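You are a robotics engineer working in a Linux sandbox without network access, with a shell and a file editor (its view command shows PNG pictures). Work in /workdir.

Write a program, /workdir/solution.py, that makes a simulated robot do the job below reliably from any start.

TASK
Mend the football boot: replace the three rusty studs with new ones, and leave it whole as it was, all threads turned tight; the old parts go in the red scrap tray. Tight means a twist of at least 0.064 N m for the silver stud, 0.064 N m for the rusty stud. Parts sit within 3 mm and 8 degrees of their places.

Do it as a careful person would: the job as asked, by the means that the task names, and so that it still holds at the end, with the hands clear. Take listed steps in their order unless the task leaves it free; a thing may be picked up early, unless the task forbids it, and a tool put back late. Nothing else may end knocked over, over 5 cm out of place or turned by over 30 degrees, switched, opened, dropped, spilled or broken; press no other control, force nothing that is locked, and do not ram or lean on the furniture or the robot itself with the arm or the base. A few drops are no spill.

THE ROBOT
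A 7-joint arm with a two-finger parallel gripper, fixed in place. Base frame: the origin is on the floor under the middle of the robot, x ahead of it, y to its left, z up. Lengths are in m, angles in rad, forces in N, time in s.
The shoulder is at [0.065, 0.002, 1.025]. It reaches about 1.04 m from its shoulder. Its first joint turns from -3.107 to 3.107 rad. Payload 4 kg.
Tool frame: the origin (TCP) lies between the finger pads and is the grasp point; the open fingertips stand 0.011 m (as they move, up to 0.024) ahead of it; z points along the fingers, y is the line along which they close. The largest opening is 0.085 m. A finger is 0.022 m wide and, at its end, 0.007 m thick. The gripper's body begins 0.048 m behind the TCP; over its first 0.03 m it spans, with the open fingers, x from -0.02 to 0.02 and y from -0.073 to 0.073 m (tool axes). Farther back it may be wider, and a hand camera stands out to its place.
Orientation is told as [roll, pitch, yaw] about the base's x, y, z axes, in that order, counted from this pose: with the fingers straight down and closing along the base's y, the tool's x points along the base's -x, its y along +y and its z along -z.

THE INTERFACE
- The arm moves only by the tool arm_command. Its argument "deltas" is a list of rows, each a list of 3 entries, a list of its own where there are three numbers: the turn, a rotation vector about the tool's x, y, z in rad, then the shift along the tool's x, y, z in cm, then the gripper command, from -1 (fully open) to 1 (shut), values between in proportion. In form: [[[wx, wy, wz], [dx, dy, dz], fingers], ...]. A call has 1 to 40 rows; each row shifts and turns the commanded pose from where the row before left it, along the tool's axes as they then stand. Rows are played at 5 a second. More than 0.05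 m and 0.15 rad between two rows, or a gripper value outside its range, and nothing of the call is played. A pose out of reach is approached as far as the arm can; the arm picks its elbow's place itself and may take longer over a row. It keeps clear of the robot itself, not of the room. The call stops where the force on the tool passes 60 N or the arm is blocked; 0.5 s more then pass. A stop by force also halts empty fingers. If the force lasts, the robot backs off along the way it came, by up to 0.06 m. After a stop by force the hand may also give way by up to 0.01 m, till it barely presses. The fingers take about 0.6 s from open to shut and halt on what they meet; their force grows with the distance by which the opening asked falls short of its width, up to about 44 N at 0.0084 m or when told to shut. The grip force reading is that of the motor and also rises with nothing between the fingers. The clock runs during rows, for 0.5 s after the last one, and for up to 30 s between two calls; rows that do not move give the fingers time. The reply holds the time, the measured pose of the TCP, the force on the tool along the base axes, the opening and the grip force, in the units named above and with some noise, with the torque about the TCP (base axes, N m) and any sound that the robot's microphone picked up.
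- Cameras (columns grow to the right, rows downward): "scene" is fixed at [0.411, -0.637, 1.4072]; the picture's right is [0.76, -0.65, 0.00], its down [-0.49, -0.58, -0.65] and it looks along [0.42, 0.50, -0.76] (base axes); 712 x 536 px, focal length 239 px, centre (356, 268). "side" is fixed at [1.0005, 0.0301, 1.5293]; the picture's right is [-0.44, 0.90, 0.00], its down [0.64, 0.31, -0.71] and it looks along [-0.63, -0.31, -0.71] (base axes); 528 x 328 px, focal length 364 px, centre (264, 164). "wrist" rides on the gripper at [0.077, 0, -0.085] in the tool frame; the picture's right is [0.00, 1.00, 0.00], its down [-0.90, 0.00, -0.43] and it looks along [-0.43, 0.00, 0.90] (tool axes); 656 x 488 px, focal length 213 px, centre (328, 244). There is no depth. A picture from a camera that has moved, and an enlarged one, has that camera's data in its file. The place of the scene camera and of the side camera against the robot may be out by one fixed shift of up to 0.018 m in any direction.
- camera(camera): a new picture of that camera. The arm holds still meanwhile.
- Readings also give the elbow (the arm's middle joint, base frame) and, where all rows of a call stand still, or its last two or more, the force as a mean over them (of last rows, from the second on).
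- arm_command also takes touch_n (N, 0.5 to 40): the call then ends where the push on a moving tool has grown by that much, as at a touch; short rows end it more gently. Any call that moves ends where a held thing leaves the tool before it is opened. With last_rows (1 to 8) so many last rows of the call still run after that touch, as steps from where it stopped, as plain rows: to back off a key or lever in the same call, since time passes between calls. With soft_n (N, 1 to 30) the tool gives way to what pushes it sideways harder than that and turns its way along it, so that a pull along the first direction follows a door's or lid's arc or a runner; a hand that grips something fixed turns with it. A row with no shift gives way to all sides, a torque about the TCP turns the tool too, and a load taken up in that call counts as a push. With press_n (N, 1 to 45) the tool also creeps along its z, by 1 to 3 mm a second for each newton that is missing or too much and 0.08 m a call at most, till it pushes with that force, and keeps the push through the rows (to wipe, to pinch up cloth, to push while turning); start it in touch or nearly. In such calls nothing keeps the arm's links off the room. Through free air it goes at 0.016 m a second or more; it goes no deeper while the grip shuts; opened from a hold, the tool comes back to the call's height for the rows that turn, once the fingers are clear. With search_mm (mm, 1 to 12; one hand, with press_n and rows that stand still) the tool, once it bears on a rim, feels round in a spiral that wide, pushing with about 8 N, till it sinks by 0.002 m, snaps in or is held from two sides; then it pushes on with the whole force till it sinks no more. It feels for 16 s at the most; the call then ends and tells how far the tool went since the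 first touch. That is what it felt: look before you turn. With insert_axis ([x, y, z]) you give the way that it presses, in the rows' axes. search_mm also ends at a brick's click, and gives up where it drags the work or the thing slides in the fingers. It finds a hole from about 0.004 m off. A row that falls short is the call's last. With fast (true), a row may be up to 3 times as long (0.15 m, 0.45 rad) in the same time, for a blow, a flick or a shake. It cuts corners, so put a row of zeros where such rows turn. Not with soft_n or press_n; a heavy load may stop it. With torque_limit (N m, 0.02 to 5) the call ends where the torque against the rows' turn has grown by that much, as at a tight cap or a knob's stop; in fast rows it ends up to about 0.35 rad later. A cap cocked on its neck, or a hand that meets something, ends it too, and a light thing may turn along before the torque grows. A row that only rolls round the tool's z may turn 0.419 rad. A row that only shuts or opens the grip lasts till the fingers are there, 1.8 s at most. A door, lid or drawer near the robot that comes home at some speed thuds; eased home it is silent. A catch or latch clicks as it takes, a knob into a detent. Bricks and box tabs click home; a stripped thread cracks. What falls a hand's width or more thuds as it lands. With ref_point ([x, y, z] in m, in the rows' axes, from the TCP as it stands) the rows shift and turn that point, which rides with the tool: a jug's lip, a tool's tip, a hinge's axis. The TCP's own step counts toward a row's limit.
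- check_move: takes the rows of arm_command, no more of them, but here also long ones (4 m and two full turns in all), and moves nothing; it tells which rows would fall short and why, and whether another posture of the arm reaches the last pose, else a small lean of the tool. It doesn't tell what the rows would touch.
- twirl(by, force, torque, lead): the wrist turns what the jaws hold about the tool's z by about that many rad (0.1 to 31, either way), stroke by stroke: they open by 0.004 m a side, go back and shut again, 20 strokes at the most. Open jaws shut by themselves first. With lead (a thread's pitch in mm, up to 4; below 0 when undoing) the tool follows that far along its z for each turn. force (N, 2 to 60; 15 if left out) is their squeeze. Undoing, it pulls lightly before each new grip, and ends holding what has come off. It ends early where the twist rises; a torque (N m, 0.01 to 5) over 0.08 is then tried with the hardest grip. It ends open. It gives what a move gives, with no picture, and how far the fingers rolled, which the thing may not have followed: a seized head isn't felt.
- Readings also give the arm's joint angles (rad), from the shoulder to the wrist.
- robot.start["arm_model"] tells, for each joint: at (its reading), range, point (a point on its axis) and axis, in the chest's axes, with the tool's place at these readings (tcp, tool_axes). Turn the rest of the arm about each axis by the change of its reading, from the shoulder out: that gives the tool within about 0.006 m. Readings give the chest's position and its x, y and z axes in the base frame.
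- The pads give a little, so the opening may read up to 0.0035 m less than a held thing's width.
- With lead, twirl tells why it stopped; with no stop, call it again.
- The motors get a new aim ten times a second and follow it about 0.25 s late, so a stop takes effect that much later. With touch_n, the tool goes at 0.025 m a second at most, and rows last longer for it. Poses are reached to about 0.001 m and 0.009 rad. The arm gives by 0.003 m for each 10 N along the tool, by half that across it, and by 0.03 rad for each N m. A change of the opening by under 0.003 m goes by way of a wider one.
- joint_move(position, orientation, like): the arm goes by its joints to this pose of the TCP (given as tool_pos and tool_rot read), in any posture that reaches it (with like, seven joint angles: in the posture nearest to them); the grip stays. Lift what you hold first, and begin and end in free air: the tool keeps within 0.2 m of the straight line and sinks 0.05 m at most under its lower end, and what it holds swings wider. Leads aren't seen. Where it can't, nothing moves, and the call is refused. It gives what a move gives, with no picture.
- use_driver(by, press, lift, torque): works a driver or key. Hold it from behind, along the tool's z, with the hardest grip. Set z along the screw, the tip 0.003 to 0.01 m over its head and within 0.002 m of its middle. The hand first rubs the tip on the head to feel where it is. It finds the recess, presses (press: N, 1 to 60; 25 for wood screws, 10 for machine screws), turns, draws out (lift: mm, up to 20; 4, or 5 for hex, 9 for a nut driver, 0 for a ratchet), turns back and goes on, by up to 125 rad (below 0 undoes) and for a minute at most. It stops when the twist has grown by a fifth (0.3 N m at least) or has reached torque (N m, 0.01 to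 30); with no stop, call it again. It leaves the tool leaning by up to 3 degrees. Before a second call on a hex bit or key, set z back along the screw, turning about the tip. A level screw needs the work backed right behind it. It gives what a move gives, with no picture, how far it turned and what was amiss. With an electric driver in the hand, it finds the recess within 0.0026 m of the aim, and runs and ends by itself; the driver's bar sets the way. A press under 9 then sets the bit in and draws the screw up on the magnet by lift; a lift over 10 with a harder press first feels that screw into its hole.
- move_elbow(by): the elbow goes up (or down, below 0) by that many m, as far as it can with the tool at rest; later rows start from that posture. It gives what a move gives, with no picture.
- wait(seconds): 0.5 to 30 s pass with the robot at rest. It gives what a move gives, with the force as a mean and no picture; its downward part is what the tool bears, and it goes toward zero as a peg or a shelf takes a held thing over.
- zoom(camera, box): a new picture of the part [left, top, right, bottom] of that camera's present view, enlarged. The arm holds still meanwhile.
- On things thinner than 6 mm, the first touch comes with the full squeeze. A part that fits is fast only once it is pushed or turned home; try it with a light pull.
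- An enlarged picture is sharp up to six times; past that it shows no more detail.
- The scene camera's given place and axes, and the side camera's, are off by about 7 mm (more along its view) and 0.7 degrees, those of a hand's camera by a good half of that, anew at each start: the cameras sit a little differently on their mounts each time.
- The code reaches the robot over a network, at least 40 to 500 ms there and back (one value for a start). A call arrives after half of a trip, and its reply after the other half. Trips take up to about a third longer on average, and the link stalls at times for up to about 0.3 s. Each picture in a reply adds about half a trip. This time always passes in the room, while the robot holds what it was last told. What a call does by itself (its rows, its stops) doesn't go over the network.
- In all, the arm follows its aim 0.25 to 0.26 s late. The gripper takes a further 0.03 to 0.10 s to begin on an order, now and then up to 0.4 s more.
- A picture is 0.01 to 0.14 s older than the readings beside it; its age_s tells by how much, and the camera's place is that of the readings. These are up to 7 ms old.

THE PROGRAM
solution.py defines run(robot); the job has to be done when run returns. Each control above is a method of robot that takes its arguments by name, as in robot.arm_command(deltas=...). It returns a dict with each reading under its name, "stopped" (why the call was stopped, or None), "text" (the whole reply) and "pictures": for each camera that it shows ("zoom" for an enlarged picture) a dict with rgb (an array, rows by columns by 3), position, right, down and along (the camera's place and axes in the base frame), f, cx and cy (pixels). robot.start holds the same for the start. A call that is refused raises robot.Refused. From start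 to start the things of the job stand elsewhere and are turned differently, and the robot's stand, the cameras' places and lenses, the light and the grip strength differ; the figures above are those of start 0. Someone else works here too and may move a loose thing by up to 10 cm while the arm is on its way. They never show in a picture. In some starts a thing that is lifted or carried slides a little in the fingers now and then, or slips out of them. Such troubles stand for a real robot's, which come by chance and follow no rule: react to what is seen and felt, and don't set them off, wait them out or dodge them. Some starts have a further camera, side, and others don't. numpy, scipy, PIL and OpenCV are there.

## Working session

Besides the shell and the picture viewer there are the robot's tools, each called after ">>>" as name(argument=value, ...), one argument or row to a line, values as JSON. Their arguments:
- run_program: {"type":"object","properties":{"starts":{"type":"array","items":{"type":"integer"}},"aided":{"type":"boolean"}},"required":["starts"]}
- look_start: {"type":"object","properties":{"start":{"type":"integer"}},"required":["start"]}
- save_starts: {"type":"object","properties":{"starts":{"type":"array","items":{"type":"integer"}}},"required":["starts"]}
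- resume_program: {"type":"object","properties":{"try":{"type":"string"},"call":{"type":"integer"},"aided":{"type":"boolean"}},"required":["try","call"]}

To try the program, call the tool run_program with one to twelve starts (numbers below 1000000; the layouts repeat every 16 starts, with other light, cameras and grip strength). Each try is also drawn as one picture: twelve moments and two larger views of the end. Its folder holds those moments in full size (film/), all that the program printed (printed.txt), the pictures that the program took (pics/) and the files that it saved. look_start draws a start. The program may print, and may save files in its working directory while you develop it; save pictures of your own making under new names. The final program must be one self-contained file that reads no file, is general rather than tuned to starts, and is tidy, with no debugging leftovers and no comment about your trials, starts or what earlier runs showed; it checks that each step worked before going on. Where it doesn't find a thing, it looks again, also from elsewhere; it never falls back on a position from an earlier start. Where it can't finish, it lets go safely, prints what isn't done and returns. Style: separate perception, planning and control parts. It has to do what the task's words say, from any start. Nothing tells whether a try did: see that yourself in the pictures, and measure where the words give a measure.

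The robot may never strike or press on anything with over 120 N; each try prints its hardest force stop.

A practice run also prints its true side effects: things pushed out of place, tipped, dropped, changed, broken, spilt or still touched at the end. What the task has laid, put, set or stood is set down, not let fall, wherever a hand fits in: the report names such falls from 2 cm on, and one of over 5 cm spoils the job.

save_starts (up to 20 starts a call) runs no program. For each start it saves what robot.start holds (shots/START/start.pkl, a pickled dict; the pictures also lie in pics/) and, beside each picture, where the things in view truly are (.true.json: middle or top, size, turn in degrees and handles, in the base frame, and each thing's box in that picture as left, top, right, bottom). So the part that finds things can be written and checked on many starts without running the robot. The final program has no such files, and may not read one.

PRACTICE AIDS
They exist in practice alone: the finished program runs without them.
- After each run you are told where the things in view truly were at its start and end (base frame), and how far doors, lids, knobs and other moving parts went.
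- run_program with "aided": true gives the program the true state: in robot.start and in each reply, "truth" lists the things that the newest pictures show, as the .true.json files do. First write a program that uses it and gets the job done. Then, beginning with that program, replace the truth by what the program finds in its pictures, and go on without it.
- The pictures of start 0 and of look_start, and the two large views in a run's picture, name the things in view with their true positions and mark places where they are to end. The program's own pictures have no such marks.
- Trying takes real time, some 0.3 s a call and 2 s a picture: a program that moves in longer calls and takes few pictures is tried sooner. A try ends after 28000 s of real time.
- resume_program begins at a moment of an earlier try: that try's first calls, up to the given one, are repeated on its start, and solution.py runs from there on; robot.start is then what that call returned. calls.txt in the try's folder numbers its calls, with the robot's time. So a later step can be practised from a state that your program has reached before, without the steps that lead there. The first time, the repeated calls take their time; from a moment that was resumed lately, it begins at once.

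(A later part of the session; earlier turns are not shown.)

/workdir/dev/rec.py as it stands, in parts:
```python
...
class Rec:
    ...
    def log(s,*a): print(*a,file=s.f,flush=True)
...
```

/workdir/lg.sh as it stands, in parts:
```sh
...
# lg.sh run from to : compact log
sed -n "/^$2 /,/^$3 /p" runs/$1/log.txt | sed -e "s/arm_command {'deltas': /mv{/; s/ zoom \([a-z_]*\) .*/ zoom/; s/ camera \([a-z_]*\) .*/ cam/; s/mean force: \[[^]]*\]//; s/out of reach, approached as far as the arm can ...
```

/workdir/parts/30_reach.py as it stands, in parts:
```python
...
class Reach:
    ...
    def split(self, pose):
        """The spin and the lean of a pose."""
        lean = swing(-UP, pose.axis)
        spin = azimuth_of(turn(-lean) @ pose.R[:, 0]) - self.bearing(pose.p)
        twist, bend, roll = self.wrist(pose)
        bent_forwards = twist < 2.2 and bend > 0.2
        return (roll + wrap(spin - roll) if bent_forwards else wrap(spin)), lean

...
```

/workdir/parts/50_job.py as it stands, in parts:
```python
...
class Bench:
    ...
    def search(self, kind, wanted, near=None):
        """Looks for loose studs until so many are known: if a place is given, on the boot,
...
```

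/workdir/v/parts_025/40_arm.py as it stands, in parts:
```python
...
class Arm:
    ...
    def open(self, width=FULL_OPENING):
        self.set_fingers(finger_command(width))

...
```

```bash
cd /workdir && for s in 40 45 35; do echo == $s; grep -E "^(PLACE|UNDER|RESULT|!! |  = (survey|plan_grasp|is_stud True|fit_again))" runs/028_start$s/log.txt | cut -c1-190; done
```

```text
== 40
  = survey 6 views 17 spots [463.2, -285.3] [355.8, -346.2] [349.7, -583.1] [616.1, -430.8] [526.4, -519.3] [290.2, -494.1] 0.6s
  = is_stud True 3 views 0.67 chance 0.08 [461.6, -287.6, 766.5] tilt 0.4 true s d=[-0.4, 0.4, 0.5] tilt 0 0.2s
  = is_stud True 3 views 0.68 chance 0.08 [355.6, -346.8, 767.6] tilt 0.2 true s d=[-0.4, 0.2, 1.6] tilt 0 0.2s
  = is_stud True 3 views 0.70 chance 0.08 [349.1, -585.4, 767.0] tilt 0.6 true s d=[0.1, 0.6, 1.0] tilt 0 0.3s
  = plan_grasp  lean 0.00 held [0.0, 0.0, 23.5] q [ 0.    0.63 -0.71] clear 10 step 16 spare 274 0.3s
  = fit_again 0.70 moved [-0.3, -0.5, 0.0] [355.2, -347.3, 767.6] tilt 0.0 true s d=[-0.8, -0.3, 1.6] tilt 0 0.1s
PLACE -30 -35 1.0
  = survey 1 views 5 spots [481.4, -342.8] [462.2, -286.9] [434.1, -443.9] [370.2, -193.7] [290.4, -266.6] 0.1s
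  = is_stud True 3 views 0.73 chance 0.21 [481.1, -345.8, 776.1] tilt 90.1 true s d=[0.1, 0.2, 1.1] tilt 90 0.3s
UNDER [([-25.5, -39.9, -106.7], 90)] 1
  = plan_grasp None 3.2s
  = plan_grasp  lean 0.90 held [-0.1, 0.0, 25.5] q [3.05 1.   3.13] clear 3 step inf spare 443 0.2s
  = fit_again 0.70 moved [-0.7, -0.5, 0.0] [480.4, -346.3, 776.1] tilt 90.0 true s d=[-0.6, -0.3, 1.1] tilt 90 0.1s
RESULT True
  = is_stud True 3 views 0.67 chance 0.09 [412.2, -314.4, 767.1] tilt 0.3 true s d=[-0.8, 0.6, 1.1] tilt 0 0.3s
  = plan_grasp  lean 0.06 held [0.3, 0.0, 23.5] q [0.07 0.63 2.38] clear 10 step 10 spare 251 0.9s
  = fit_again 0.68 moved [-0.0, -0.3, 0.0] [461.5, -288.0, 766.5] tilt 0.0 true s d=[-0.5, 0.0, 0.5] tilt 0 0.1s
PLACE 40 -29 0.7
  = survey 1 views 3 spots [440.0, -399.1] [413.0, -312.8] [290.8, -493.2] 0.1s
  = survey 2 views 10 spots [441.6, -403.4] [413.2, -314.3] [620.5, -430.9] [529.3, -519.3] [580.2, -464.1] [536.3, -328.4] 0.2s
  = survey 6 views 16 spots [442.8, -400.6] [413.1, -313.0] [349.8, -583.1] [616.2, -430.9] [290.2, -494.1] [526.4, -519.3] 0.6s
  = survey 12 views 27 spots [413.0, -317.2] [349.0, -586.7] [410.2, -314.3] [618.2, -420.2] [515.1, -520.8] [528.5, -508.7] 0.9s
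UNDER [([40.3, -27.7, -105.7], 38)] 0
RESULT False
  = plan_grasp  lean 0.00 held [0.0, 0.0, 23.5] q [0.   1.13 0.06] clear 30 step 14 spare 79 0.2s
  = fit_again 0.69 moved [-0.5, 0.3, 0.0] [348.6, -585.2, 767.0] tilt 0.0 true s d=[-0.4, 0.8, 1.0] tilt 0 0.1s
PLACE 5 -33 0.7
  = survey 1 views 3 spots [464.2, -371.1] [440.9, -400.1] [413.2, -313.1] 0.1s
  = is_stud True 3 views 0.78 chance 0.09 [465.5, -371.6, 777.4] tilt 37.8 true s d=[-0.5, 0.4, 1.4] tilt 38 0.3s
UNDER [([40.3, -27.7, -105.7], 39), ([3.6, -31.9, -105.7], 38)] 1
  = plan_grasp None 2.8s
  = plan_grasp  lean 0.71 held [-3.2, 0.0, 26.5] q [ 2.96  0.52 -2.94] clear 2 step inf spare 396 0.5s
  = fit_again 0.69 moved [-0.2, -0.6, 0.0] [465.2, -372.2, 777.4] tilt 38.0 true s d=[-0.8, -0.2, 1.4] tilt 38 0.1s
RESULT True
  = is_stud True 3 views 0.66 chance 0.09 [441.6, -258.6, 766.9] tilt 0.3 true s d=[-0.4, 0.4, 0.9] tilt 0 0.2s
== 45
  = survey 6 views 15 spots [382.4, -472.1] [649.7, -532.7] [265.2, -670.2] [559.3, -621.8] [278.5, -564.8] [326.6, -598.7] 0.5s
  = is_stud True 3 views 0.66 chance 0.08 [383.3, -472.7, 765.9] tilt 0.1 true s d=[0.3, 0.3, -0.1] tilt 0 0.2s
  = is_stud True 3 views 0.68 chance 0.10 [263.8, -670.1, 766.4] tilt 1.3 true s d=[0.8, -0.1, 0.4] tilt 0 0.3s
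  = is_stud True 3 views 0.66 chance 0.08 [277.3, -567.7, 766.0] tilt 0.2 true s d=[1.3, 0.3, 0.0] tilt 0 0.3s
  = plan_grasp  lean 0.00 held [0.0, 0.0, 23.5] q [ 0.   0.9 -0.6] clear 12 step 24 spare 158 0.3s
  = fit_again 0.71 moved [-0.4, 0.2, 0.0] [382.9, -472.6, 765.9] tilt 0.0 true s d=[-0.1, 0.4, -0.1] tilt 0 0.1s
PLACE -30 -35 1.0
  = survey 1 views 3 spots [523.2, -443.4] [468.9, -553.1] [379.5, -328.3] 0.1s
  = is_stud True 3 views 0.72 chance 0.20 [523.8, -446.2, 775.7] tilt 89.9 true s d=[0.8, 0.8, 0.7] tilt 90 0.3s
UNDER [([-33.1, -39.2, -106.3], 90)] 1
  = plan_grasp  lean 0.40 held [7.3, 0.0, 23.7] q [ 0.1   0.33 -0.17] clear 4 step inf spare 219 0.9s
  = fit_again 0.21 moved [-0.1, -0.4, 0.0] [523.7, -446.6, 775.7] tilt 90.0 true s d=[0.7, 0.4, 0.7] tilt 90 0.1s
!! pick_up a stud is no longer where it was seen
  = survey 1 views 1 spots [523.1, -442.7] 0.1s
  = is_stud True 3 views 0.73 chance 0.21 [523.7, -446.4, 775.4] tilt 89.8 true s d=[0.7, 0.6, 0.4] tilt 90 0.3s
UNDER [([-33.2, -39.1, -106.3], 90)] 1
  = plan_grasp  lean 0.40 held [7.3, -0.0, 23.7] q [ 0.09  0.33 -0.16] clear 3 step inf spare 219 1.7s
  = fit_again 0.22 moved [-0.0, -0.6, 0.0] [523.7, -446.9, 775.4] tilt 90.0 true s d=[0.7, 0.1, 0.4] tilt 90 0.1s
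!! pick_up a stud is no longer where it was seen
  = survey 1 views 2 spots [523.0, -444.2] [462.3, -550.4] 0.1s
  = is_stud True 3 views 0.73 chance 0.20 [523.7, -446.4, 775.4] tilt 89.6 true s d=[0.7, 0.6, 0.4] tilt 90 0.2s
UNDER [([-33.0, -39.0, -106.3], 90)] 1
  = plan_grasp None 3.2s
  = plan_grasp ASKEW lean 0.90 held [0.7, 0.2, 26.0] q [ 3.1   0.7  -3.13] clear 3 step inf spare 346 0.5s
  = fit_again 0.71 moved [0.1, -0.3, 0.0] [523.8, -446.6, 775.4] tilt 90.0 true s d=[0.8, 0.4, 0.4] tilt 90 0.1s
RESULT True
  = is_stud True 3 views 0.67 chance 0.08 [475.4, -391.9, 766.5] tilt 0.4 true s d=[0.4, 0.1, 0.5] tilt 0 0.3s
  = plan_grasp  lean 0.00 held [0.0, -0.0, 23.5] q [ 0.    0.99 -0.1 ] clear 30 step 18 spare 123 0.3s
  = fit_again 0.69 moved [-0.5, 0.5, 0.0] [276.8, -567.2, 766.0] tilt 0.0 true s d=[0.8, 0.8, 0.0] tilt 0 0.1s
PLACE 40 -29 0.7
  = survey 1 views 2 spots [479.5, -502.6] [476.5, -389.5] 0.1s
  = survey 1 views 5 spots [481.2, -507.1] [476.9, -391.2] [572.4, -434.2] [559.0, -453.3] [636.0, -391.7] 0.1s
  = survey 6 views 17 spots [481.4, -503.1] [477.1, -390.0] [265.2, -670.2] [648.3, -532.7] [326.7, -598.7] [559.3, -620.4] 0.4s
  = survey 14 views 37 spots [475.7, -394.2] [473.5, -392.1] [563.6, -614.8] [653.3, -526.3] [654.7, -527.8] [550.8, -626.1] 1.1s
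UNDER [([39.1, -27.7, -105.3], 39)] 0
RESULT False
  = plan_grasp  lean 0.28 held [-1.3, 0.0, 26.3] q [0.3  1.18 1.52] clear 30 step -1 spare 53 0.4s
  = fit_again 0.61 moved [-0.1, 0.0, 0.0] [263.7, -670.1, 766.4] tilt 0.0 true s d=[0.7, -0.1, 0.4] tilt 0 0.1s
PLACE 5 -33 0.7
  = survey 1 views 4 spots [486.1, -471.9] [474.8, -512.9] [475.5, -390.6] [481.2, -536.3] 0.1s
  = is_stud True 3 views 0.74 chance 0.25 [487.8, -474.6, 775.5] tilt 90.0 true s d=[0.8, 0.4, 0.5] tilt 90 0.3s
UNDER [([45.6, -26.4, -105.3], 38), ([11.7, -44.8, -106.3], 90)] 1
  = plan_grasp  lean 0.41 held [4.3, 0.0, 23.7] q [ 0.32  0.35 -0.35] clear 3 step inf spare 219 1.0s
  = fit_again 0.14 moved [0.0, -0.6, 0.0] [487.8, -475.2, 775.5] tilt 90.0 true s d=[0.8, -0.2, 0.5] tilt 90 0.1s
!! pick_up a stud is no longer where it was seen
  = survey 1 views 4 spots [487.1, -472.5] [474.4, -512.1] [475.7, -390.4] [649.6, -388.8] 0.1s
  = is_stud True 3 views 0.69 chance 0.20 [487.5, -474.4, 775.8] tilt 89.5 true s d=[0.5, 0.6, 0.8] tilt 90 0.3s
UNDER [([46.1, -26.5, -105.3], 38), ([12.1, -44.8, -106.3], 90)] 1
  = plan_grasp  lean 0.43 held [-1.3, -0.0, 23.7] q [0.53 0.4  2.6 ] clear 2 step inf spare 215 1.1s
  = fit_again 0.78 moved [-0.1, -0.8, 0.0] [487.4, -475.2, 775.8] tilt 90.0 true s d=[0.4, -0.2, 0.8] tilt 90 0.1s
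RESULT True
!! set_aside a move was stopped: stopped in row 28: the held thing left the tool; the commanded pose is now the measured one
== 35
  = survey 6 views 15 spots [439.5, -509.2] [160.2, -532.6] [351.1, -541.0] [616.3, -360.7] [525.8, -449.8] [289.6, -422.9] 0.5s
  = is_stud True 3 views 0.72 chance 0.09 [441.7, -507.3, 767.1] tilt 0.4 true s d=[-0.3, -0.3, 1.1] tilt 0 0.3s
  = is_stud True 3 views 0.69 chance 0.10 [160.1, -534.1, 752.6] tilt 0.3 true s d=[0.1, -0.1, 0.6] tilt 0 0.2s
  = is_stud True 3 views 0.69 chance 0.09 [350.4, -543.2, 767.1] tilt 0.2 true s d=[-0.6, -0.2, 1.1] tilt 0 0.3s
  = plan_grasp  lean 0.00 held [0.0, -0.0, 23.5] q [ 0.    0.8  -0.97] clear 30 step 11 spare 189 0.3s
  = fit_again 0.75 moved [0.5, 0.3, 0.0] [160.5, -533.8, 752.6] tilt 0.0 true s d=[0.5, 0.2, 0.6] tilt 0 0.1s
PLACE -30 -35 1.0
RESULT True
  = is_stud True 3 views 0.68 chance 0.09 [413.7, -215.7, 767.0] tilt 0.2 true s d=[-0.3, 0.3, 1.0] tilt 0 0.2s
  = plan_grasp  lean 0.00 held [0.0, -0.0, 23.5] q [0.   1.01 0.03] clear 30 step 40 spare 115 0.3s
  = fit_again 0.67 moved [-0.1, -0.1, 0.0] [350.3, -543.3, 767.1] tilt 0.0 true s d=[-0.7, -0.3, 1.1] tilt 0 0.1s
PLACE 40 -29 0.7
  = survey 1 views 3 spots [441.7, -329.4] [414.1, -214.1] [289.6, -423.4] 0.1s
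!! inspect a move was stopped: the arm fell short of a pose
!! search a move was stopped: the arm fell short of a pose
UNDER [([39.8, -28.2, -105.7], 39)] 0
RESULT False
  = plan_grasp  lean 0.00 held [0.0, -0.0, 23.5] q [ 0.    1.07 -0.12] clear 23 step 14 spare 97 0.2s
  = fit_again 0.67 moved [-0.1, -0.0, 0.0] [441.6, -507.3, 767.1] tilt 0.0 true s d=[-0.4, -0.3, 1.1] tilt 0 0.1s
PLACE 5 -33 0.8
  = survey 1 views 4 spots [468.4, -298.0] [439.4, -338.3] [414.6, -214.6] [450.0, -357.4] 0.1s
  = is_stud True 3 views 0.78 chance 0.10 [468.3, -301.3, 777.2] tilt 39.1 true s d=[0.3, -0.3, 1.2] tilt 39 0.2s
UNDER [([46.0, -24.7, -105.7], 38), ([1.5, -31.1, -105.7], 39)] 1
  = plan_grasp None 2.4s
  = plan_grasp None 0.2s
  = plan_grasp None 2.4s
  = plan_grasp None 0.1s
  = plan_grasp None 2.3s
  = plan_grasp ASKEW lean 0.90 held [-4.7, 1.7, 25.3] q [ 2.92  0.96 -3.12] clear 3 step inf spare 433 0.3s
!! slide_boot a move was stopped: the arm fell short of a pose
!! make_room a move was stopped: the arm fell short of a pose
!! pick_up a move was stopped: the arm fell short of a pose
  = survey 1 views 3 spots [466.9, -297.1] [437.9, -336.0] [413.1, -215.1] 0.1s
  = is_stud True 3 views 0.78 chance 0.10 [468.6, -301.6, 776.3] tilt 39.1 true s d=[0.6, -0.6, 0.3] tilt 39 0.2s
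UNDER [([46.1, -24.8, -105.7], 38), ([1.6, -31.1, -105.7], 39)] 1
  = plan_grasp None 2.4s
  = plan_grasp None 0.2s
  = plan_grasp None 2.4s
  = plan_grasp None 0.2s
  = plan_grasp None 2.5s
  = plan_grasp ASKEW lean 0.90 held [-4.6, 1.7, 25.3] q [ 2.92  0.96 -3.12] clear 3 step inf spare 432 0.3s
!! pick_up a stud lay where the hand could not get at it
  = survey 1 views 3 spots [497.0, -328.4] [468.1, -367.4] [413.8, -214.8] 0.1s
  = is_stud True 3 views 0.79 chance 0.10 [496.4, -329.2, 776.9] tilt 38.8 true s d=[-0.6, -0.2, 0.9] tilt 39 0.2s
UNDER [([46.5, -25.0, -105.7], 38), ([1.2, -30.5, -105.7], 39)] 1
  = plan_grasp None 2.7s
  = plan_grasp ASKEW lean 0.90 held [-4.7, 1.7, 25.3] q [ 2.93  0.98 -3.12] clear 3 step inf spare 438 0.4s
  = fit_again 0.75 moved [-0.3, 0.2, 0.0] [496.1, -329.0, 776.9] tilt 38.0 true s d=[-0.9, -0.0, 0.9] tilt 39 0.1s
RESULT True
  = is_stud True 3 views 0.65 chance 0.08 [383.0, -272.5, 766.8] tilt 0.4 true s d=[0.0, -0.5, 0.8] tilt 0 0.2s
```

```bash
cd /workdir && grep -nE "OOR|out of reach|EXC|joint_move|^PLACE|^!!|>> recover" runs/028_start35/log.txt | sed -e "s/arm_command {'deltas': /mv{/; s/, / /g; s/ F \[[^]]*\] T \[[^]]*\]//" | cut -c1-330
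```

```text
2:1 joint_move {'position': [0.473 -0.282 1.105] 'orientation': [-0.0 0.25 2.542] 'like': [-0.6 0.4 0.0 1.3 0.0 1.4 0.0]} t 6.3 [0.4724 -0.2823 1.1048] [0.002 0.249 2.543] w 0.0851 q [-0.717 0.272 -0.157 1.384 0.054 1.239 -0.038] 
117:PLACE -30 -35 1.0
118:62 mv{23} t 154.2 [0.4522 -0.2527 0.8576] [0.005 0.838 2.572] w 0.0189 q [-0.965 0.651 -0.531 2.529 -0.319 -0.864 0.421] out of reach approached as far as the arm can: row 19 (row 19: joint 4 at its end (1 is at the shoulder); short by 0.009 m and 0.017 rad)
120:63 mv{5} t 155.5 [0.4525 -0.2539 0.8569] [0.002 0.848 2.569] w 0.0189 q [-1.148 0.77 -0.805 2.527 -0.471 -0.974 0.654] out of reach approached as far as the arm can: row 1 (row 1: joint 4 at its end (1 is at the shoulder); short by 0.006 m and 0.017 rad)
122:64 mv{5} t 156.8 [0.4523 -0.2534 0.8552] [0.002 0.846 2.571] w 0.0189 q [-1.211 0.836 -0.915 2.527 -0.536 -1.028 0.759] out of reach approached as far as the arm can: row 1 (row 1: joint 4 at its end (1 is at the shoulder); short by 0.008 m and 0.017 rad)
124:65 mv{5} t 158.0 [0.4523 -0.2533 0.8542] [-0.003 0.855 2.567] w 0.0189 q [-1.258 0.911 -1.004 2.532 -0.571 -1.1 0.838] out of reach approached as far as the arm can: row 1 (row 1: joint 4 at its end (1 is at the shoulder); short by 0.008 m and 0.017 rad)
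126:66 mv{5} t 159.2 [0.4522 -0.2543 0.8539] [-0.002 0.857 2.566] w 0.0189 q [-1.3 0.979 -1.093 2.531 -0.618 -1.162 0.927] out of reach approached as far as the arm can: row 1 (row 1: joint 4 at its end (1 is at the shoulder); short by 0.007 m and 0.017 rad)
128:67 mv{5} t 160.4 [0.4528 -0.2545 0.8527] [-0.002 0.855 2.567] w 0.0189 q [-1.328 1.047 -1.168 2.529 -0.656 -1.222 1.005] out of reach approached as far as the arm can: row 1 (row 1: joint 4 at its end (1 is at the shoulder); short by 0.007 m and 0.017 rad)
130:>> recover []
131:68 mv{5} t 161.9 [0.4503 -0.2529 0.8578] [-0.005 0.85 2.56] w 0.0189 q [-1.391 1.335 -1.494 2.529 -0.803 -1.504 1.309] out of reach approached as far as the arm can: row 2 (row 2: joint 4 at its end (1 is at the shoulder); short by 0.008 m and 0.0 rad)
133:69 mv{4} t 163.2 [0.4505 -0.2526 0.8586] [-0.005 0.848 2.562] w 0.0189 q [-1.393 1.332 -1.496 2.529 -0.806 -1.503 1.309] out of reach approached as far as the arm can: row 1 (row 1: joint 4 at its end (1 is at the shoulder); short by 0.007 m and 0.0 rad)
135:70 mv{3} t 164.4 [0.4493 -0.2526 0.859] [-0.005 0.848 2.562] w 0.0189 q [-1.395 1.316 -1.487 2.532 -0.806 -1.489 1.297] out of reach approached as far as the arm can: row 1 (row 1: joint 4 at its end (1 is at the shoulder); short by 0.012 m and 0.017 rad)
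137:71 mv{2} t 165.6 [0.449 -0.2521 0.8621] [-0.002 0.841 2.562] w 0.0189 q [-1.396 1.3 -1.497 2.525 -0.833 -1.478 1.3] out of reach approached as far as the arm can: row 1 (row 1: joint 4 at its end (1 is at the shoulder); short by 0.017 m and 0.017 rad)
139:72 mv{1} t 166.8 [0.4477 -0.2511 0.8623] [-0.002 0.84 2.564] w 0.0189 q [-1.396 1.297 -1.499 2.531 -0.836 -1.478 1.297] out of reach approached as far as the arm can: row 1 (row 1: joint 4 at its end (1 is at the shoulder); short by 0.022 m and 0.017 rad)
143:74 joint_move EXC it found no way there; nothing moved
203:PLACE 40 -29 0.7
228:111 mv{7} t 259.3 [0.2309 -0.3883 0.9723] [-0.004 0.0 3.075] w 0.03 q [-1.796 1.328 -2.094 1.66 -1.899 -2.051 3.065] out of reach approached as far as the arm can: row 7 (row 7: joint 6 7 at its end (1 is at the shoulder); short by 0.033 m and 0.035 rad)
230:112 mv{1} t 260.5 [0.2289 -0.3902 0.9723] [-0.002 0.0 3.067] w 0.03 q [-1.799 1.328 -2.093 1.658 -1.895 -2.051 3.063] out of reach approached as far as the arm can: row 1 (row 1: joint 6 7 at its end (1 is at the shoulder); short by 0.03 m and 0.017 rad)
232:!! inspect a move was stopped: the arm fell short of a pose
233:!! search a move was stopped: the arm fell short of a pose
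234:>> recover []
236:114 mv{2} t 263.4 [0.2299 -0.3879 0.9884] [0.007 -0.002 3.059] w 0.03 q [-1.796 1.292 -2.101 1.637 -1.918 -2.059 3.056] out of reach approached as far as the arm can: row 1 (row 1: joint 6 7 at its end (1 is at the shoulder); short by 0.01 m and 0.0 rad)
238:115 mv{1} t 264.6 [0.2299 -0.3865 0.9944] [0.007 -0.003 3.059] w 0.03 q [-1.794 1.281 -2.105 1.63 -1.927 -2.065 3.056] out of reach approached as far as the arm can: row 1 (row 1: joint 6 7 at its end (1 is at the shoulder); short by 0.031 m and 0.017 rad)
240:116 joint_move {'position': [0.259 -0.459 1.105] 'orientation': [-0.0 0.25 1.98] 'like': [-1.162 0.4 0.0 1.3 0.0 1.4 0.0]} t 277.9 [0.2585 -0.4591 1.1056] [-0.004 0.253 1.979] w 0.03 q [-1.087 0.262 0.11 1.393 -0.042 1.237 0.037] 
268:PLACE 5 -33 0.8
315:145 mv{18} t 358.4 [0.4809 -0.2952 0.9711] [0.003 0.0 -2.929] w 0.085 q [-1.14 1.33 -2.014 1.347 -1.724 -2.049 3.058] out of reach approached as far as the arm can: row 11 (row 11: joint 6 7 at its end (1 is at the shoulder); short by 0.004 m and 0.052 rad)
317:146 mv{8} t 359.6 [0.481 -0.2953 0.9711] [0.003 0.002 -2.929] w 0.085 q [-1.141 1.33 -2.014 1.346 -1.726 -2.047 3.058] out of reach approached as far as the arm can: row 1 (row 1: joint 6 7 at its end (1 is at the shoulder); short by 0.005 m and 0.052 rad)
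319:147 mv{8} t 360.8 [0.4813 -0.2941 0.9715] [0.004 0.002 -2.92] w 0.085 q [-1.14 1.33 -2.014 1.347 -1.726 -2.047 3.065] out of reach approached as far as the arm can: row 1 (row 1: joint 6 7 at its end (1 is at the shoulder); short by 0.005 m and 0.07 rad)
321:148 mv{8} t 362.0 [0.4814 -0.2933 0.9704] [0.007 0.009 -2.911] w 0.085 q [-1.145 1.332 -2.018 1.361 -1.724 -2.04 3.065] out of reach approached as far as the arm can: row 1 (row 1: joint 6 7 at its end (1 is at the shoulder); short by 0.006 m and 0.07 rad)
323:149 mv{7} t 363.2 [0.4811 -0.2927 0.9703] [0.007 0.009 -2.911] w 0.085 q [-1.145 1.332 -2.018 1.365 -1.726 -2.039 3.063] out of reach approached as far as the arm can: row 1 (row 1: joint 6 7 at its end (1 is at the shoulder); short by 0.011 m and 0.14 rad)
325:!! slide_boot a move was stopped: the arm fell short of a pose
326:!! make_room a move was stopped: the arm fell short of a pose
327:!! pick_up a move was stopped: the arm fell short of a pose
328:>> recover []
330:151 mv{2} t 366.0 [0.4799 -0.2899 0.9876] [0.016 0.005 -2.911] w 0.085 q [-1.136 1.297 -2.021 1.342 -1.745 -2.056 3.063] out of reach approached as far as the arm can: row 1 (row 1: joint 6 7 at its end (1 is at the shoulder); short by 0.01 m and 0.0 rad)
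332:152 mv{1} t 367.2 [0.4798 -0.2888 0.9997] [0.019 0.012 -2.92] w 0.085 q [-1.136 1.276 -2.028 1.328 -1.758 -2.061 3.058] out of reach approached as far as the arm can: row 1 (row 1: joint 6 7 at its end (1 is at the shoulder); short by 0.026 m and 0.017 rad)
334:153 joint_move {'position': [0.471 -0.285 1.105] 'orientation': [0.0 0.25 2.534] 'like': [-0.607 0.4 0.0 1.3 0.0 1.4 0.0]} t 381.4 [0.4706 -0.285 1.1054] [0.004 0.253 2.536] w 0.085 q [-0.569 0.262 0.052 1.393 -0.014 1.234 0.016] 
388:!! pick_up a stud lay where the hand could not get at it
389:>> recover []
```

```bash
cd /workdir && cat parts/30_reach.py parts/40_arm.py
```

```text
# ======================================================================================
# Planning: reach, free space and routes
# ======================================================================================

class Reach:
    """What the arm can reach with its elbow up."""
    STRETCH_SPARE = 6 * MM
    WRIST_BEND = (0.3, 1.92)
    WRIST_ROLL = 2.7

    def __init__(self, start):
        model = start["arm_model"]
        points = np.array(model["point"]) + start["chest position"]
        self.shoulder = at_height(points[0], points[1][2])
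        self.upper = np.linalg.norm(points[3] - points[1])
        self.fore = np.linalg.norm(points[5] - points[3])
        self.hand = np.linalg.norm(np.subtract(model["tcp"], model["point"][5]))

    def bearing(self, point):
        return azimuth_of(point - self.shoulder)

    def to_wrist(self, pose):
        return pose.p - self.hand * pose.axis - self.shoulder

    def spare(self, pose):
        """How much farther the arm could stretch."""
        return self.upper + self.fore - np.linalg.norm(self.to_wrist(pose))

    def wrist(self, pose):
        """The angles of the last three joints: forearm roll, bend and hand roll."""
        line = self.to_wrist(pose)
        span = np.linalg.norm(line)
        side = unit(np.cross(UP, line))
        dip = math.acos(np.clip((span ** 2 + self.fore ** 2 - self.upper ** 2)
                                / (2 * span * self.fore), -1.0, 1.0))
        forearm = (line * math.cos(dip) + np.cross(side, line) * math.sin(dip)) / span
        hinge = unit(np.cross(forearm, pose.axis))
        x = pose.R[:, 0]
        return (angle_between(side, hinge), angle_between(forearm, pose.axis),
                math.atan2(x @ hinge, x @ np.cross(pose.axis, hinge)))

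    def allows(self, pose, easing=0.0):
        """Whether a pose is reached with room to spare; `easing` (0 to 1) asks for less."""
        if (self.spare(pose) < self.STRETCH_SPARE * (1 - 0.5 * easing)
                or np.linalg.norm(self.to_wrist(pose)[:2]) < 0.26):
            return False
        twist, bend, roll = self.wrist(pose)
        low, high = self.WRIST_BEND
        return (twist < 1.9 + 0.3 * easing and low - 0.1 * easing < bend < high + 0.07 * easing
                and abs(roll) < self.WRIST_ROLL + 0.2 * easing)

    def compose(self, point, spin, lean=np.zeros(3)):
        """The pose at a point with the camera turned `spin` from straight away from the
        robot, and the hand then leant by a rotation vector."""
        yaw = self.bearing(point) + math.pi + spin
        return Pose(point, turn(lean) @ turn(yaw * UP) @ FINGERS_DOWN)

    def split(self, pose):
        """The spin and the lean of a pose."""
        lean = swing(-UP, pose.axis)
        spin = azimuth_of(turn(-lean) @ pose.R[:, 0]) - self.bearing(pose.p)
        twist, bend, roll = self.wrist(pose)
        bent_forwards = twist < 2.2 and bend > 0.2
        return (roll + wrap(spin - roll) if bent_forwards else wrap(spin)), lean

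    def leant_in(self, pose, pivot=None, spare=STRETCH_SPARE):
        """The pose, leant about a pivot towards the robot as far as the reach calls for."""
        pivot = pose.p if pivot is None else pivot
        step = turn(-0.004 * level(self.bearing(pose.p) + math.pi / 2))
        for _ in range(250):
            if self.spare(pose) >= spare:
                break
            pose = Pose(pivot + step @ (pose.p - pivot), step @ pose.R)
        return pose

    def raised(self, pose, z):
        """The pose at another height, with the hand only as leant as the wrist allows there."""
        spin, lean = self.split(pose)
        options = (self.leant_in(self.compose(at_height(pose.p, z), spin, share * lean))
                   for share in np.linspace(1, 0, 11))
        return next(filter(lambda option: self.allows(option, 0.5), options),
                    self.leant_in(Pose(at_height(pose.p, z), pose.R)))

    def glide(self, start, goal, stride=0.035):
        """Poses on a way that curves round the robot, turning the way that the wrist allows."""
        begin, end = (np.hstack([apart(pose.p, self.shoulder), self.bearing(pose.p), pose.p[2],
                                 *self.split(pose)]) for pose in (start, goal))
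        change = end - begin
        change[1] = wrap(change[1])
        turning = abs(change[1] + change[3]) + np.linalg.norm(change[4:])
        count = math.ceil(max(np.linalg.norm(goal.p - start.p) / stride, turning / 0.11, 1))
        spare = min(self.spare(start), self.spare(goal), 2 * self.STRETCH_SPARE)
        poses = []
        for t in np.arange(1, count) / count:
            radius, bearing, z, spin, *lean = begin + t * change
            point = at_height(self.shoulder + radius * level(bearing), z)
            poses.append(self.leant_in(self.compose(point, spin, lean), spare=spare))
        return poses + [goal]


class BackwardReach(Reach):
    """What the arm can reach with the hand leant straight towards the robot, however far
    that bends the wrist back.  So it gets under the near side of the boot."""

    def allows(self, pose, easing=0.0):
        outward = level(self.bearing(pose.p))
        return (self.spare(pose) > self.STRETCH_SPARE and np.linalg.norm(self.to_wrist(pose)[:2]) > 0.26
                and pose.axis @ outward > 0.2 and abs(np.cross(outward, pose.axis)[2]) < 0.15
                and abs(self.split(pose)[0]) < self.WRIST_ROLL)


@dataclass(frozen=True, eq=False)
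class Block:
    """An upright obstacle with rounded corners, in the frame of the thing it is part of."""
    frame: Pose
    middle: tuple
    half: tuple
    rounding: float
    span: tuple

    def distance(self, points):
        local = self.frame.local(points)
        out = np.abs(local[..., :2] - self.middle) - self.half + self.rounding
        sideways = (np.linalg.norm(np.maximum(out, 0), axis=-1)
                    + np.minimum(out.max(axis=-1), 0) - self.rounding)
        upright = np.maximum(local[..., 2] - self.span[1], self.span[0] - local[..., 2])
        return np.where((sideways > 0) & (upright > 0), np.hypot(sideways, upright),
                        np.maximum(sideways, upright))


def boot_blocks(boot, sockets_with_studs):
    shapes = [((-64, 1.5), (74, 35), 30, (-78, -2)),         # heel and waist
              ((50, -0.5), (58, 47), 42, (-48, -2)),         # forefoot
              ((100, -1), (38, 34), 33, (-50, -2)),          # toe
              ((40, 0), (65, 32), 25, (-68, -48)),           # instep
              ((-72, 0), (58, 27), 25, (-100, -78)),         # collar
              ((-75, 0), (24, 24), 24, (-127, -100)),        # the stand's posts
              ((82, 0), (12, 12), 12, (-127, -68)),
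              ((0, 0), (140, 60), 12, (-127, -117))]         # plate
    blocks = [Block(boot, *(np.multiply(value, MM) for value in shape)) for shape in shapes]
    return blocks + [stud_block(boot.apply(SOCKETS[k] + STUD_MIDDLE)) for k in sockets_with_studs]


def stud_block(middle, radius=STUD_RADIUS):
    return Block(Pose.flat(middle), (0, 0), (radius, radius), radius, (-12 * MM, 12 * MM))


def tray_blocks(tray):
    wall = 2 * MM
    return [Block(tray, end * across * (TRAY_HALF - wall), np.where(across, wall, TRAY_HALF), 0,
                  (0, TRAY_RIM)) for across in np.eye(2) for end in (-1, 1)]


class Space:
    """The known obstacles, over a ground that is taken to be cluttered up to `ground`."""

    def __init__(self, blocks, ground):
        self.blocks = blocks
        self.ground = ground
        self.top = max([ground] + [block.frame.p[2] + block.span[1] for block in blocks])

    def distance(self, points):
        distances = [block.distance(points) for block in self.blocks]
        return np.min(distances + [np.full(points.shape[:-1], np.inf)], axis=0)

    def clearance(self, poses, body):
        """The least distance from the blocks, up to 3 cm, of a body at these poses."""
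        points = np.vstack([pose.apply(body) for pose in poses])
        return self.distance(points[points[:, 2] < self.top + 0.03]).min(initial=0.03)

    def in_sight(self, eye, point):
        line = point + np.linspace(0.04, 1.0, 60)[:, None] * (eye - point)
        return self.distance(line).min() > 6 * MM


def way_out(reach, space, body, pose):
    """The nearest pose, back along the fingers, from which the hand can rise past the obstacles."""
    needed = min(space.clearance([pose], body) - 1 * MM, 4 * MM)
    for back in np.arange(0.0, 0.13, 0.015):
        out = reach.leant_in(pose.shifted(-back * pose.axis)) if back else pose
        above = reach.raised(out, max(out.p[2], space.top + 0.03))
        if space.clearance(reach.glide(pose, out, 0.01) + reach.glide(out, above, 0.01), body) > needed:
            return out
    return pose


def route(reach, space, body, start, goal):
    """Poses that lead out, up, across, down and in to a goal, as low as the obstacles allow."""
    first, last = (way_out(reach, space, body, end) for end in (start, goal))
    tight = min(space.clearance([first, last], body), 8 * MM) - 2 * MM
    best = None
    for z in max(first.p[2], last.p[2]) + np.arange(0.0, 0.25, 0.015):
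        rise, fall = (reach.raised(end, z) for end in (first, last))
        lowest = min(pose.apply(body)[:, 2].min() for pose in reach.glide(rise, fall))
        across = reach.glide(rise, fall, 0.012)
        if lowest < space.ground or space.clearance(across, body) < min(15 * MM, tight + z - last.p[2]):
            continue
        legs = reach.glide(first, rise, 0.01) + reach.glide(fall, last, 0.01)
        if space.clearance(legs, body) >= min(tight, 2 * MM):
            stops = [start, first, rise, fall, last, goal]
            path = [pose for a, b in zip(stops, stops[1:]) for pose in reach.glide(a, b)]
            if all(reach.allows(pose, 1.0) for pose in path):
                return path
            best = best or path
    if best is None:
        raise Trouble("there is no free way for the hand")
    return best


def route_into_tray(reach, space, body, board, tray, start, goal):
    """A route that comes down well beside the tray, if it can on the open near side of
    the boot, and then goes in low over the rim."""
    def drawback(pose):
        high_way = tray.local(np.linspace(start.p, pose.p, 20)[1:])
        gap = (np.abs(high_way[:, :2]) - TRAY_HALF).max(axis=1).min()
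        return apart(pose.p, start.p) + abs(board.local(pose.p)[1] + 0.08) + 10 * max(0.0, 0.04 - gap)

    over = reach.leant_in(goal.shifted(8 * MM * UP))
    needed = min(space.clearance([over], body) - 1 * MM, 10 * MM)
    ring = [over.shifted(radius * level(a)) for radius in (0.1, 0.14, 0.18, 0.22)
            for a in np.arange(24) * math.tau / 24]
    for beside in map(reach.leant_in, sorted(ring, key=drawback)):
        if reach.allows(beside) and space.clearance([beside], body) > needed:
            low_way = reach.glide(beside, over, 0.012)
            descent = reach.glide(reach.raised(beside, start.p[2]), beside)
            if (all(space.clearance([pose], body) > needed for pose in descent + low_way)
                    and min(pose.apply(body)[:, 2].min() for pose in low_way) > space.ground):
                return route(reach, space, body, start, beside) + low_way + [goal]
    return route(reach, space, body, start, goal)


def viewpoint(reach, eye, target, spin, lean=np.zeros(3)):
    """A pose that has the camera at `eye` and the target in view, clear of the fingers,
    with the hand's spin as near to the given one as may be; None if there is none."""
    for option in sorted(spin + np.arange(-5.2, 5.3, 0.4), key=lambda s: abs(s - spin)):
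        pose = reach.compose(eye, option, lean)
        pose = reach.leant_in(pose.shifted(-pose.R @ CAMERA.p), eye, 20 * MM)
        x, y, z = (pose @ CAMERA).local(target)
        if abs(option) < 2.5 and abs(x) < 0.8 * z and -0.95 * z < y < 0.08 * z and reach.allows(pose):
            return pose
    return None


# ======================================================================================
# Control: the arm, its fingers and its camera
# ======================================================================================

def finger_command(opening):
    return float(np.clip(1 - 2 * opening / FULL_OPENING, -1.0, 1.0))


def subdivide(start, path, stride):
    """A path with so many poses put in that each is one row from the one before."""
    poses = [start]
    for pose in path:
        here = poses[-1]
        shift, rotation = pose.p - here.p, turn_vector(here.R.T @ pose.R)
        count = math.ceil(max(np.linalg.norm(shift) / stride, np.linalg.norm(rotation) / 0.14) - 1e-3)
        poses += [Pose(here.p + shift * k / count, here.R @ turn(rotation * k / count))
                  for k in range(1, count + 1)]
    return poses[1:]


class Arm:
    """The robot's controls, with its latest readings."""
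    TOUCH = 3.0
    ARRIVED = 9 * MM

    def __init__(self, robot):
        self.robot = robot
        self.reading = robot.start
        self.lens = robot.start["pictures"]["wrist"]
        self.mount = np.zeros(6)
        self.fingers = finger_command(self.opening)
        self.aim = self.pose           # the commanded pose, as far as it can be told
        self.strained = False          # whether the arm has fallen short of a pose

    @property
    def pose(self):
        rotation = Rotation.from_euler("xyz", self.reading["tool_rot"]).as_matrix()
        return Pose(np.array(self.reading["tool_pos"], float), rotation @ FINGERS_DOWN)

    @property
    def opening(self):
        return self.reading["grip_width"]

    @property
    def holding(self):
        """Whether the shut fingers have something as wide as a stud between them."""
        return self.fingers == 1.0 and 13 * MM < self.opening < 28 * MM

    def call(self, control, **arguments):
        """Works one control; returns why it stopped early, or None."""
        self.reading = getattr(self.robot, control)(**arguments)
        if self.reading["stopped"] or control != "arm_command" or "out of reach" in self.reading["text"]:
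            self.aim = self.pose
        return self.reading["stopped"]

    def play(self, poses, **guards):
        """Commands one row for each of the poses; returns why it stopped early, or None."""
        steps = [a.inverse() @ b for a, b in zip([self.aim] + poses, poses)]
        self.aim = poses[-1]
        stopped = self.call("arm_command", **guards, deltas=[
            [turn_vector(step.R).tolist(), (100 * step.p).tolist(), self.fingers] for step in steps])
        miss = self.aim.inverse() @ self.pose
        share = 0.35 if self.aim.gap(self.pose) < self.ARRIVED else 1.0
        self.aim = self.aim @ Pose(share * miss.p, turn(share * turn_vector(miss.R)))
        return stopped

    def follow(self, path, stride=0.045, **guards):
        """Moves through these poses; returns why it didn't get to the last one, or None.
        Where the arm falls a little short on the way, it goes on from there."""
        shortfalls = 0
        while path := subdivide(self.aim, path, stride):
            stopped = self.play(path[:40], **guards)
            if stopped:
                return stopped
            gaps = [self.pose.gap(pose) for pose in path[:40]]
            done = len(gaps)
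            if gaps[-1] > self.ARRIVED:
                done = 1 + int(np.argmin(gaps))
                shortfalls += 1
                if shortfalls > 5 or done == len(path) or min(gaps) > 3 * self.ARRIVED:
                    self.strained = True
                    return "the arm fell short of a pose"
            path = path[done:]
        return None

    def settle(self, goal):
        """Takes out what is left of the way to a goal."""
        for _ in range(4):
            miss = goal.inverse() @ self.pose
            there = (np.linalg.norm(miss.p * [1, 1, 0.6]) < 0.9 * MM
                     and np.abs(turn_vector(miss.R)).max() < 0.012)
            if there or self.follow([goal]):
                break

    def feel(self, path, stride):
        """Creeps along a path; returns whether it felt a touch on the way."""
        stopped = self.follow(path, stride, touch_n=self.TOUCH)
        if stopped and "as much as was asked" not in stopped:
            raise Trouble(f"a move was stopped: {stopped}")
        return bool(stopped)

    def unwind(self):
        """Rolls the hand back to the middle of its last joint's range."""
        angle = self.reading["joint angles"][6]
        count = math.ceil(abs(angle) / 0.35)
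        if count > 1:
            self.play([self.aim @ Pose.flat(np.zeros(3), angle * (k + 1) / count) for k in range(count)])

    def set_fingers(self, command):
        self.fingers = command
        self.call("arm_command", deltas=[[[0, 0, 0], [0, 0, 0], command]] * 2)

    def open(self, width=FULL_OPENING):
        self.set_fingers(finger_command(width))

    def shut(self):
        self.set_fingers(1.0)

    def unfold(self, pose, bearing):
        """Goes to a pose in the posture with the elbow up and the joints in mid-range."""
        angles = Rotation.from_matrix(pose.R @ FINGERS_DOWN).as_euler("xyz")
        self.call("joint_move", position=pose.p.tolist(), orientation=angles.tolist(),
                  like=[bearing, 0.4, 0.0, 1.3, 0.0, 1.4, 0.0])
        self.strained = False

    def twirl(self, angle, force, **limits):
        """Turns a stud on its thread; returns how far the fingers rolled and why it stopped."""
        stopped = self.call("twirl", by=angle, force=force,
                            lead=math.copysign(THREAD_PITCH_MM, angle), **limits)
        self.fingers = 1.0 if "still held" in (stopped or "") else finger_command(self.opening)
        return abs(self.reading["fingers rolled"]), stopped or ""

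    def picture(self, points=None):
        """A view from the hand's camera, enlarged to frame these points if any are given."""
        if points is None:
            reply = self.robot.camera(camera="wrist")["pictures"]["wrist"]
        else:
            reply = self.robot.zoom(camera="wrist", box=self.frame(points))["pictures"]["zoom"]
        return View(reply, self.mount, self.pose, self.opening)

    def frame(self, points):
        """The box of the whole picture that shows these points."""
        camera = self.pose @ CAMERA
        whole = View(dict(self.lens, position=camera.p, right=camera.R[:, 0], down=camera.R[:, 1],
                          along=camera.R[:, 2]), self.mount)
        size = np.array(whole.rgb.shape[1::-1], float)
        pixels = np.clip(whole.project(points.reshape(-1, 3)), 0, size)
        low, high = pixels.min(axis=0), pixels.max(axis=0)
        half = size / 2 * np.clip(((high - low) / size).max(), 1 / 6, 0.98)
        middle = np.clip((low + high) / 2, half, size - half)
        return np.concatenate([middle - half, middle + half]).tolist()
```

```bash
cd /workdir && for s in 35 40 45 46; do echo == $s; python3 - <<EOF
import re
prev=None
for l in open('runs/028_start$s/log.txt'):
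    m=re.search(r'^(\d+) .* q \[([^]]*)\]',l)
    if l.startswith(('PLACE','>> pick_up','>> set_aside','>> slide')): print(l.strip())
    if m:
        q=[float(x) for x in m.group(2).split(',')]
        st=(q[5]<0, abs(q[4])>1.6, abs(q[2])>1.0)
        if st!=prev: print('  ',m.group(1),q)
        prev=st
EOF
done
```

```text
== 35
   1 [-0.717, 0.272, -0.157, 1.384, 0.054, 1.239, -0.038]
>> pick_up ['']
PLACE -30 -35 1.0
   62 [-0.965, 0.651, -0.531, 2.529, -0.319, -0.864, 0.421]
   65 [-1.258, 0.911, -1.004, 2.532, -0.571, -1.1, 0.838]
>> set_aside []
   75 [-1.3, 1.354, -1.639, 1.904, -1.799, -1.569, 2.796]
>> pick_up ['']
PLACE 40 -29 0.7
   101 [-1.525, 1.332, -1.424, 2.405, -0.906, -1.36, 1.398]
   105 [-1.328, 1.023, -1.642, 1.531, -2.121, -1.651, 2.108]
   116 [-1.087, 0.262, 0.11, 1.393, -0.042, 1.237, 0.037]
>> pick_up ['']
PLACE 5 -33 0.8
   128 [-1.382, 1.18, -1.145, 2.503, -0.634, -1.276, 1.066]
   132 [-1.332, 0.93, -1.52, 1.532, -2.213, -1.555, 2.18]
>> pick_up ['']
>> slide_boot ['']
   153 [-0.569, 0.262, 0.052, 1.393, -0.014, 1.234, 0.016]
>> pick_up ['']
>> slide_boot ['']
>> pick_up ['']
   189 [-1.203, 0.932, -0.579, 2.433, -0.068, -0.983, 0.576]
>> set_aside []
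   197 [0.033, 0.644, 0.826, 2.079, -0.56, 0.494, -0.435]
   205 [0.271, 0.372, 1.08, 1.85, -0.354, 1.131, -0.648]
   209 [0.147, 0.677, 0.988, 1.396, -0.565, 1.363, -0.895]
>> slide_boot ['']
== 40
   1 [-0.717, 0.272, -0.154, 1.386, 0.045, 1.239, -0.035]
>> pick_up ['']
PLACE -30 -35 1.0
   64 [-0.798, 0.939, -0.15, 2.496, -0.044, -1.286, 0.133]
   68 [-0.564, 0.525, 0.281, 1.412, -0.15, 1.223, 0.077]
>> pick_up ['']
   81 [-0.644, 0.803, -0.003, 2.463, -0.087, -1.023, -0.016]
>> set_aside []
   88 [-1.353, 0.691, -0.279, 2.19, -1.604, 0.435, -0.433]
   95 [-0.415, 0.59, 0.365, 1.309, -0.199, 1.278, -2.316]
>> pick_up ['']
PLACE 40 -29 0.7
   114 [-0.721, 0.644, 0.126, 2.272, 0.138, -0.475, -0.164]
   118 [-0.853, 0.529, -0.197, 1.401, 0.106, 1.215, -0.133]
>> pick_up ['']
PLACE 5 -33 0.7
   296 [-0.927, 0.665, -0.234, 2.279, -0.225, -0.499, 0.283]
   300 [-0.508, 0.534, 0.367, 1.41, -0.192, 1.232, 0.106]
>> pick_up ['']
   313 [-0.66, 0.646, 0.033, 2.29, -0.161, -0.503, 0.171]
>> set_aside []
   319 [-0.188, 0.698, 0.623, 1.787, -0.51, 0.822, -1.033]
== 45
   1 [-0.696, 0.269, -0.122, 1.388, 0.033, 1.236, -0.023]
>> pick_up ['']
PLACE -30 -35 1.0
   77 [-0.848, 0.906, -0.098, 2.194, -0.04, -0.955, 0.096]
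   81 [-0.768, 0.775, 0.133, 0.944, -0.091, 1.428, 0.093]
>> pick_up ['']
>> pick_up ['']
>> pick_up ['']
   128 [-0.81, 0.817, -0.082, 2.149, -0.099, -0.726, 0.103]
>> set_aside []
   136 [-1.292, 0.81, -0.239, 1.897, -1.382, 0.515, -0.724]
>> pick_up ['']
PLACE 40 -29 0.7
   160 [-0.866, 0.745, 0.026, 1.927, 0.091, -0.227, -0.096]
   164 [-0.878, 0.778, -0.124, 0.937, 0.086, 1.426, -0.005]
   300 [-1.4, 0.433, 1.028, 1.763, -0.403, 1.176, -2.082]
   302 [-1.257, 0.567, 0.768, 1.471, -0.403, 1.267, -1.895]
>> pick_up ['']
PLACE 5 -33 0.7
   406 [-0.562, 0.757, 0.389, 1.97, 0.695, -0.34, -0.817]
   410 [-1.058, 0.845, -0.604, 0.923, 0.44, 1.478, -0.199]
>> pick_up ['']
>> pick_up ['']
>> set_aside []
== 46
   1 [-0.702, 0.272, -0.14, 1.384, 0.049, 1.241, -0.035]
>> pick_up ['']
PLACE -30 -35 0.9
   75 [-0.656, 0.808, -0.056, 2.272, -0.019, -0.84, 0.045]
   79 [-0.585, 0.66, 0.129, 1.161, -0.082, 1.332, -0.08]
>> pick_up ['']
>> pick_up ['']
>> set_aside []
>> pick_up ['']
PLACE 40 -29 0.7
   138 [-0.764, 0.695, -0.052, 2.126, -0.066, -0.38, 0.087]
   142 [-0.593, 0.653, 0.106, 1.173, -0.066, 1.319, -0.086]
>> pick_up ['']
   155 [-1.049, 0.681, -0.319, 1.974, -0.442, -0.014, 0.674]
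   158 [-1.068, 0.597, -0.319, 2.012, -0.442, 0.035, 0.665]
>> pick_up ['']
   172 [-0.511, 0.799, 0.176, 2.318, -0.056, -0.86, 0.037]
>> set_aside []
   179 [0.195, 0.944, 0.942, 1.777, -0.23, 0.569, -1.208]
>> pick_up ['']
PLACE 5 -33 0.8
   203 [-1.072, 0.841, -0.565, 2.182, -0.449, -0.686, 0.661]
   208 [-0.3, 0.707, 0.693, 1.194, -0.436, 1.379, 0.164]
>> pick_up ['']
   221 [-0.386, 0.81, 0.197, 2.255, -0.194, -0.78, -0.091]
>> set_aside []
   228 [-0.555, 0.627, 0.079, 1.826, -0.145, 0.49, 0.209]
```

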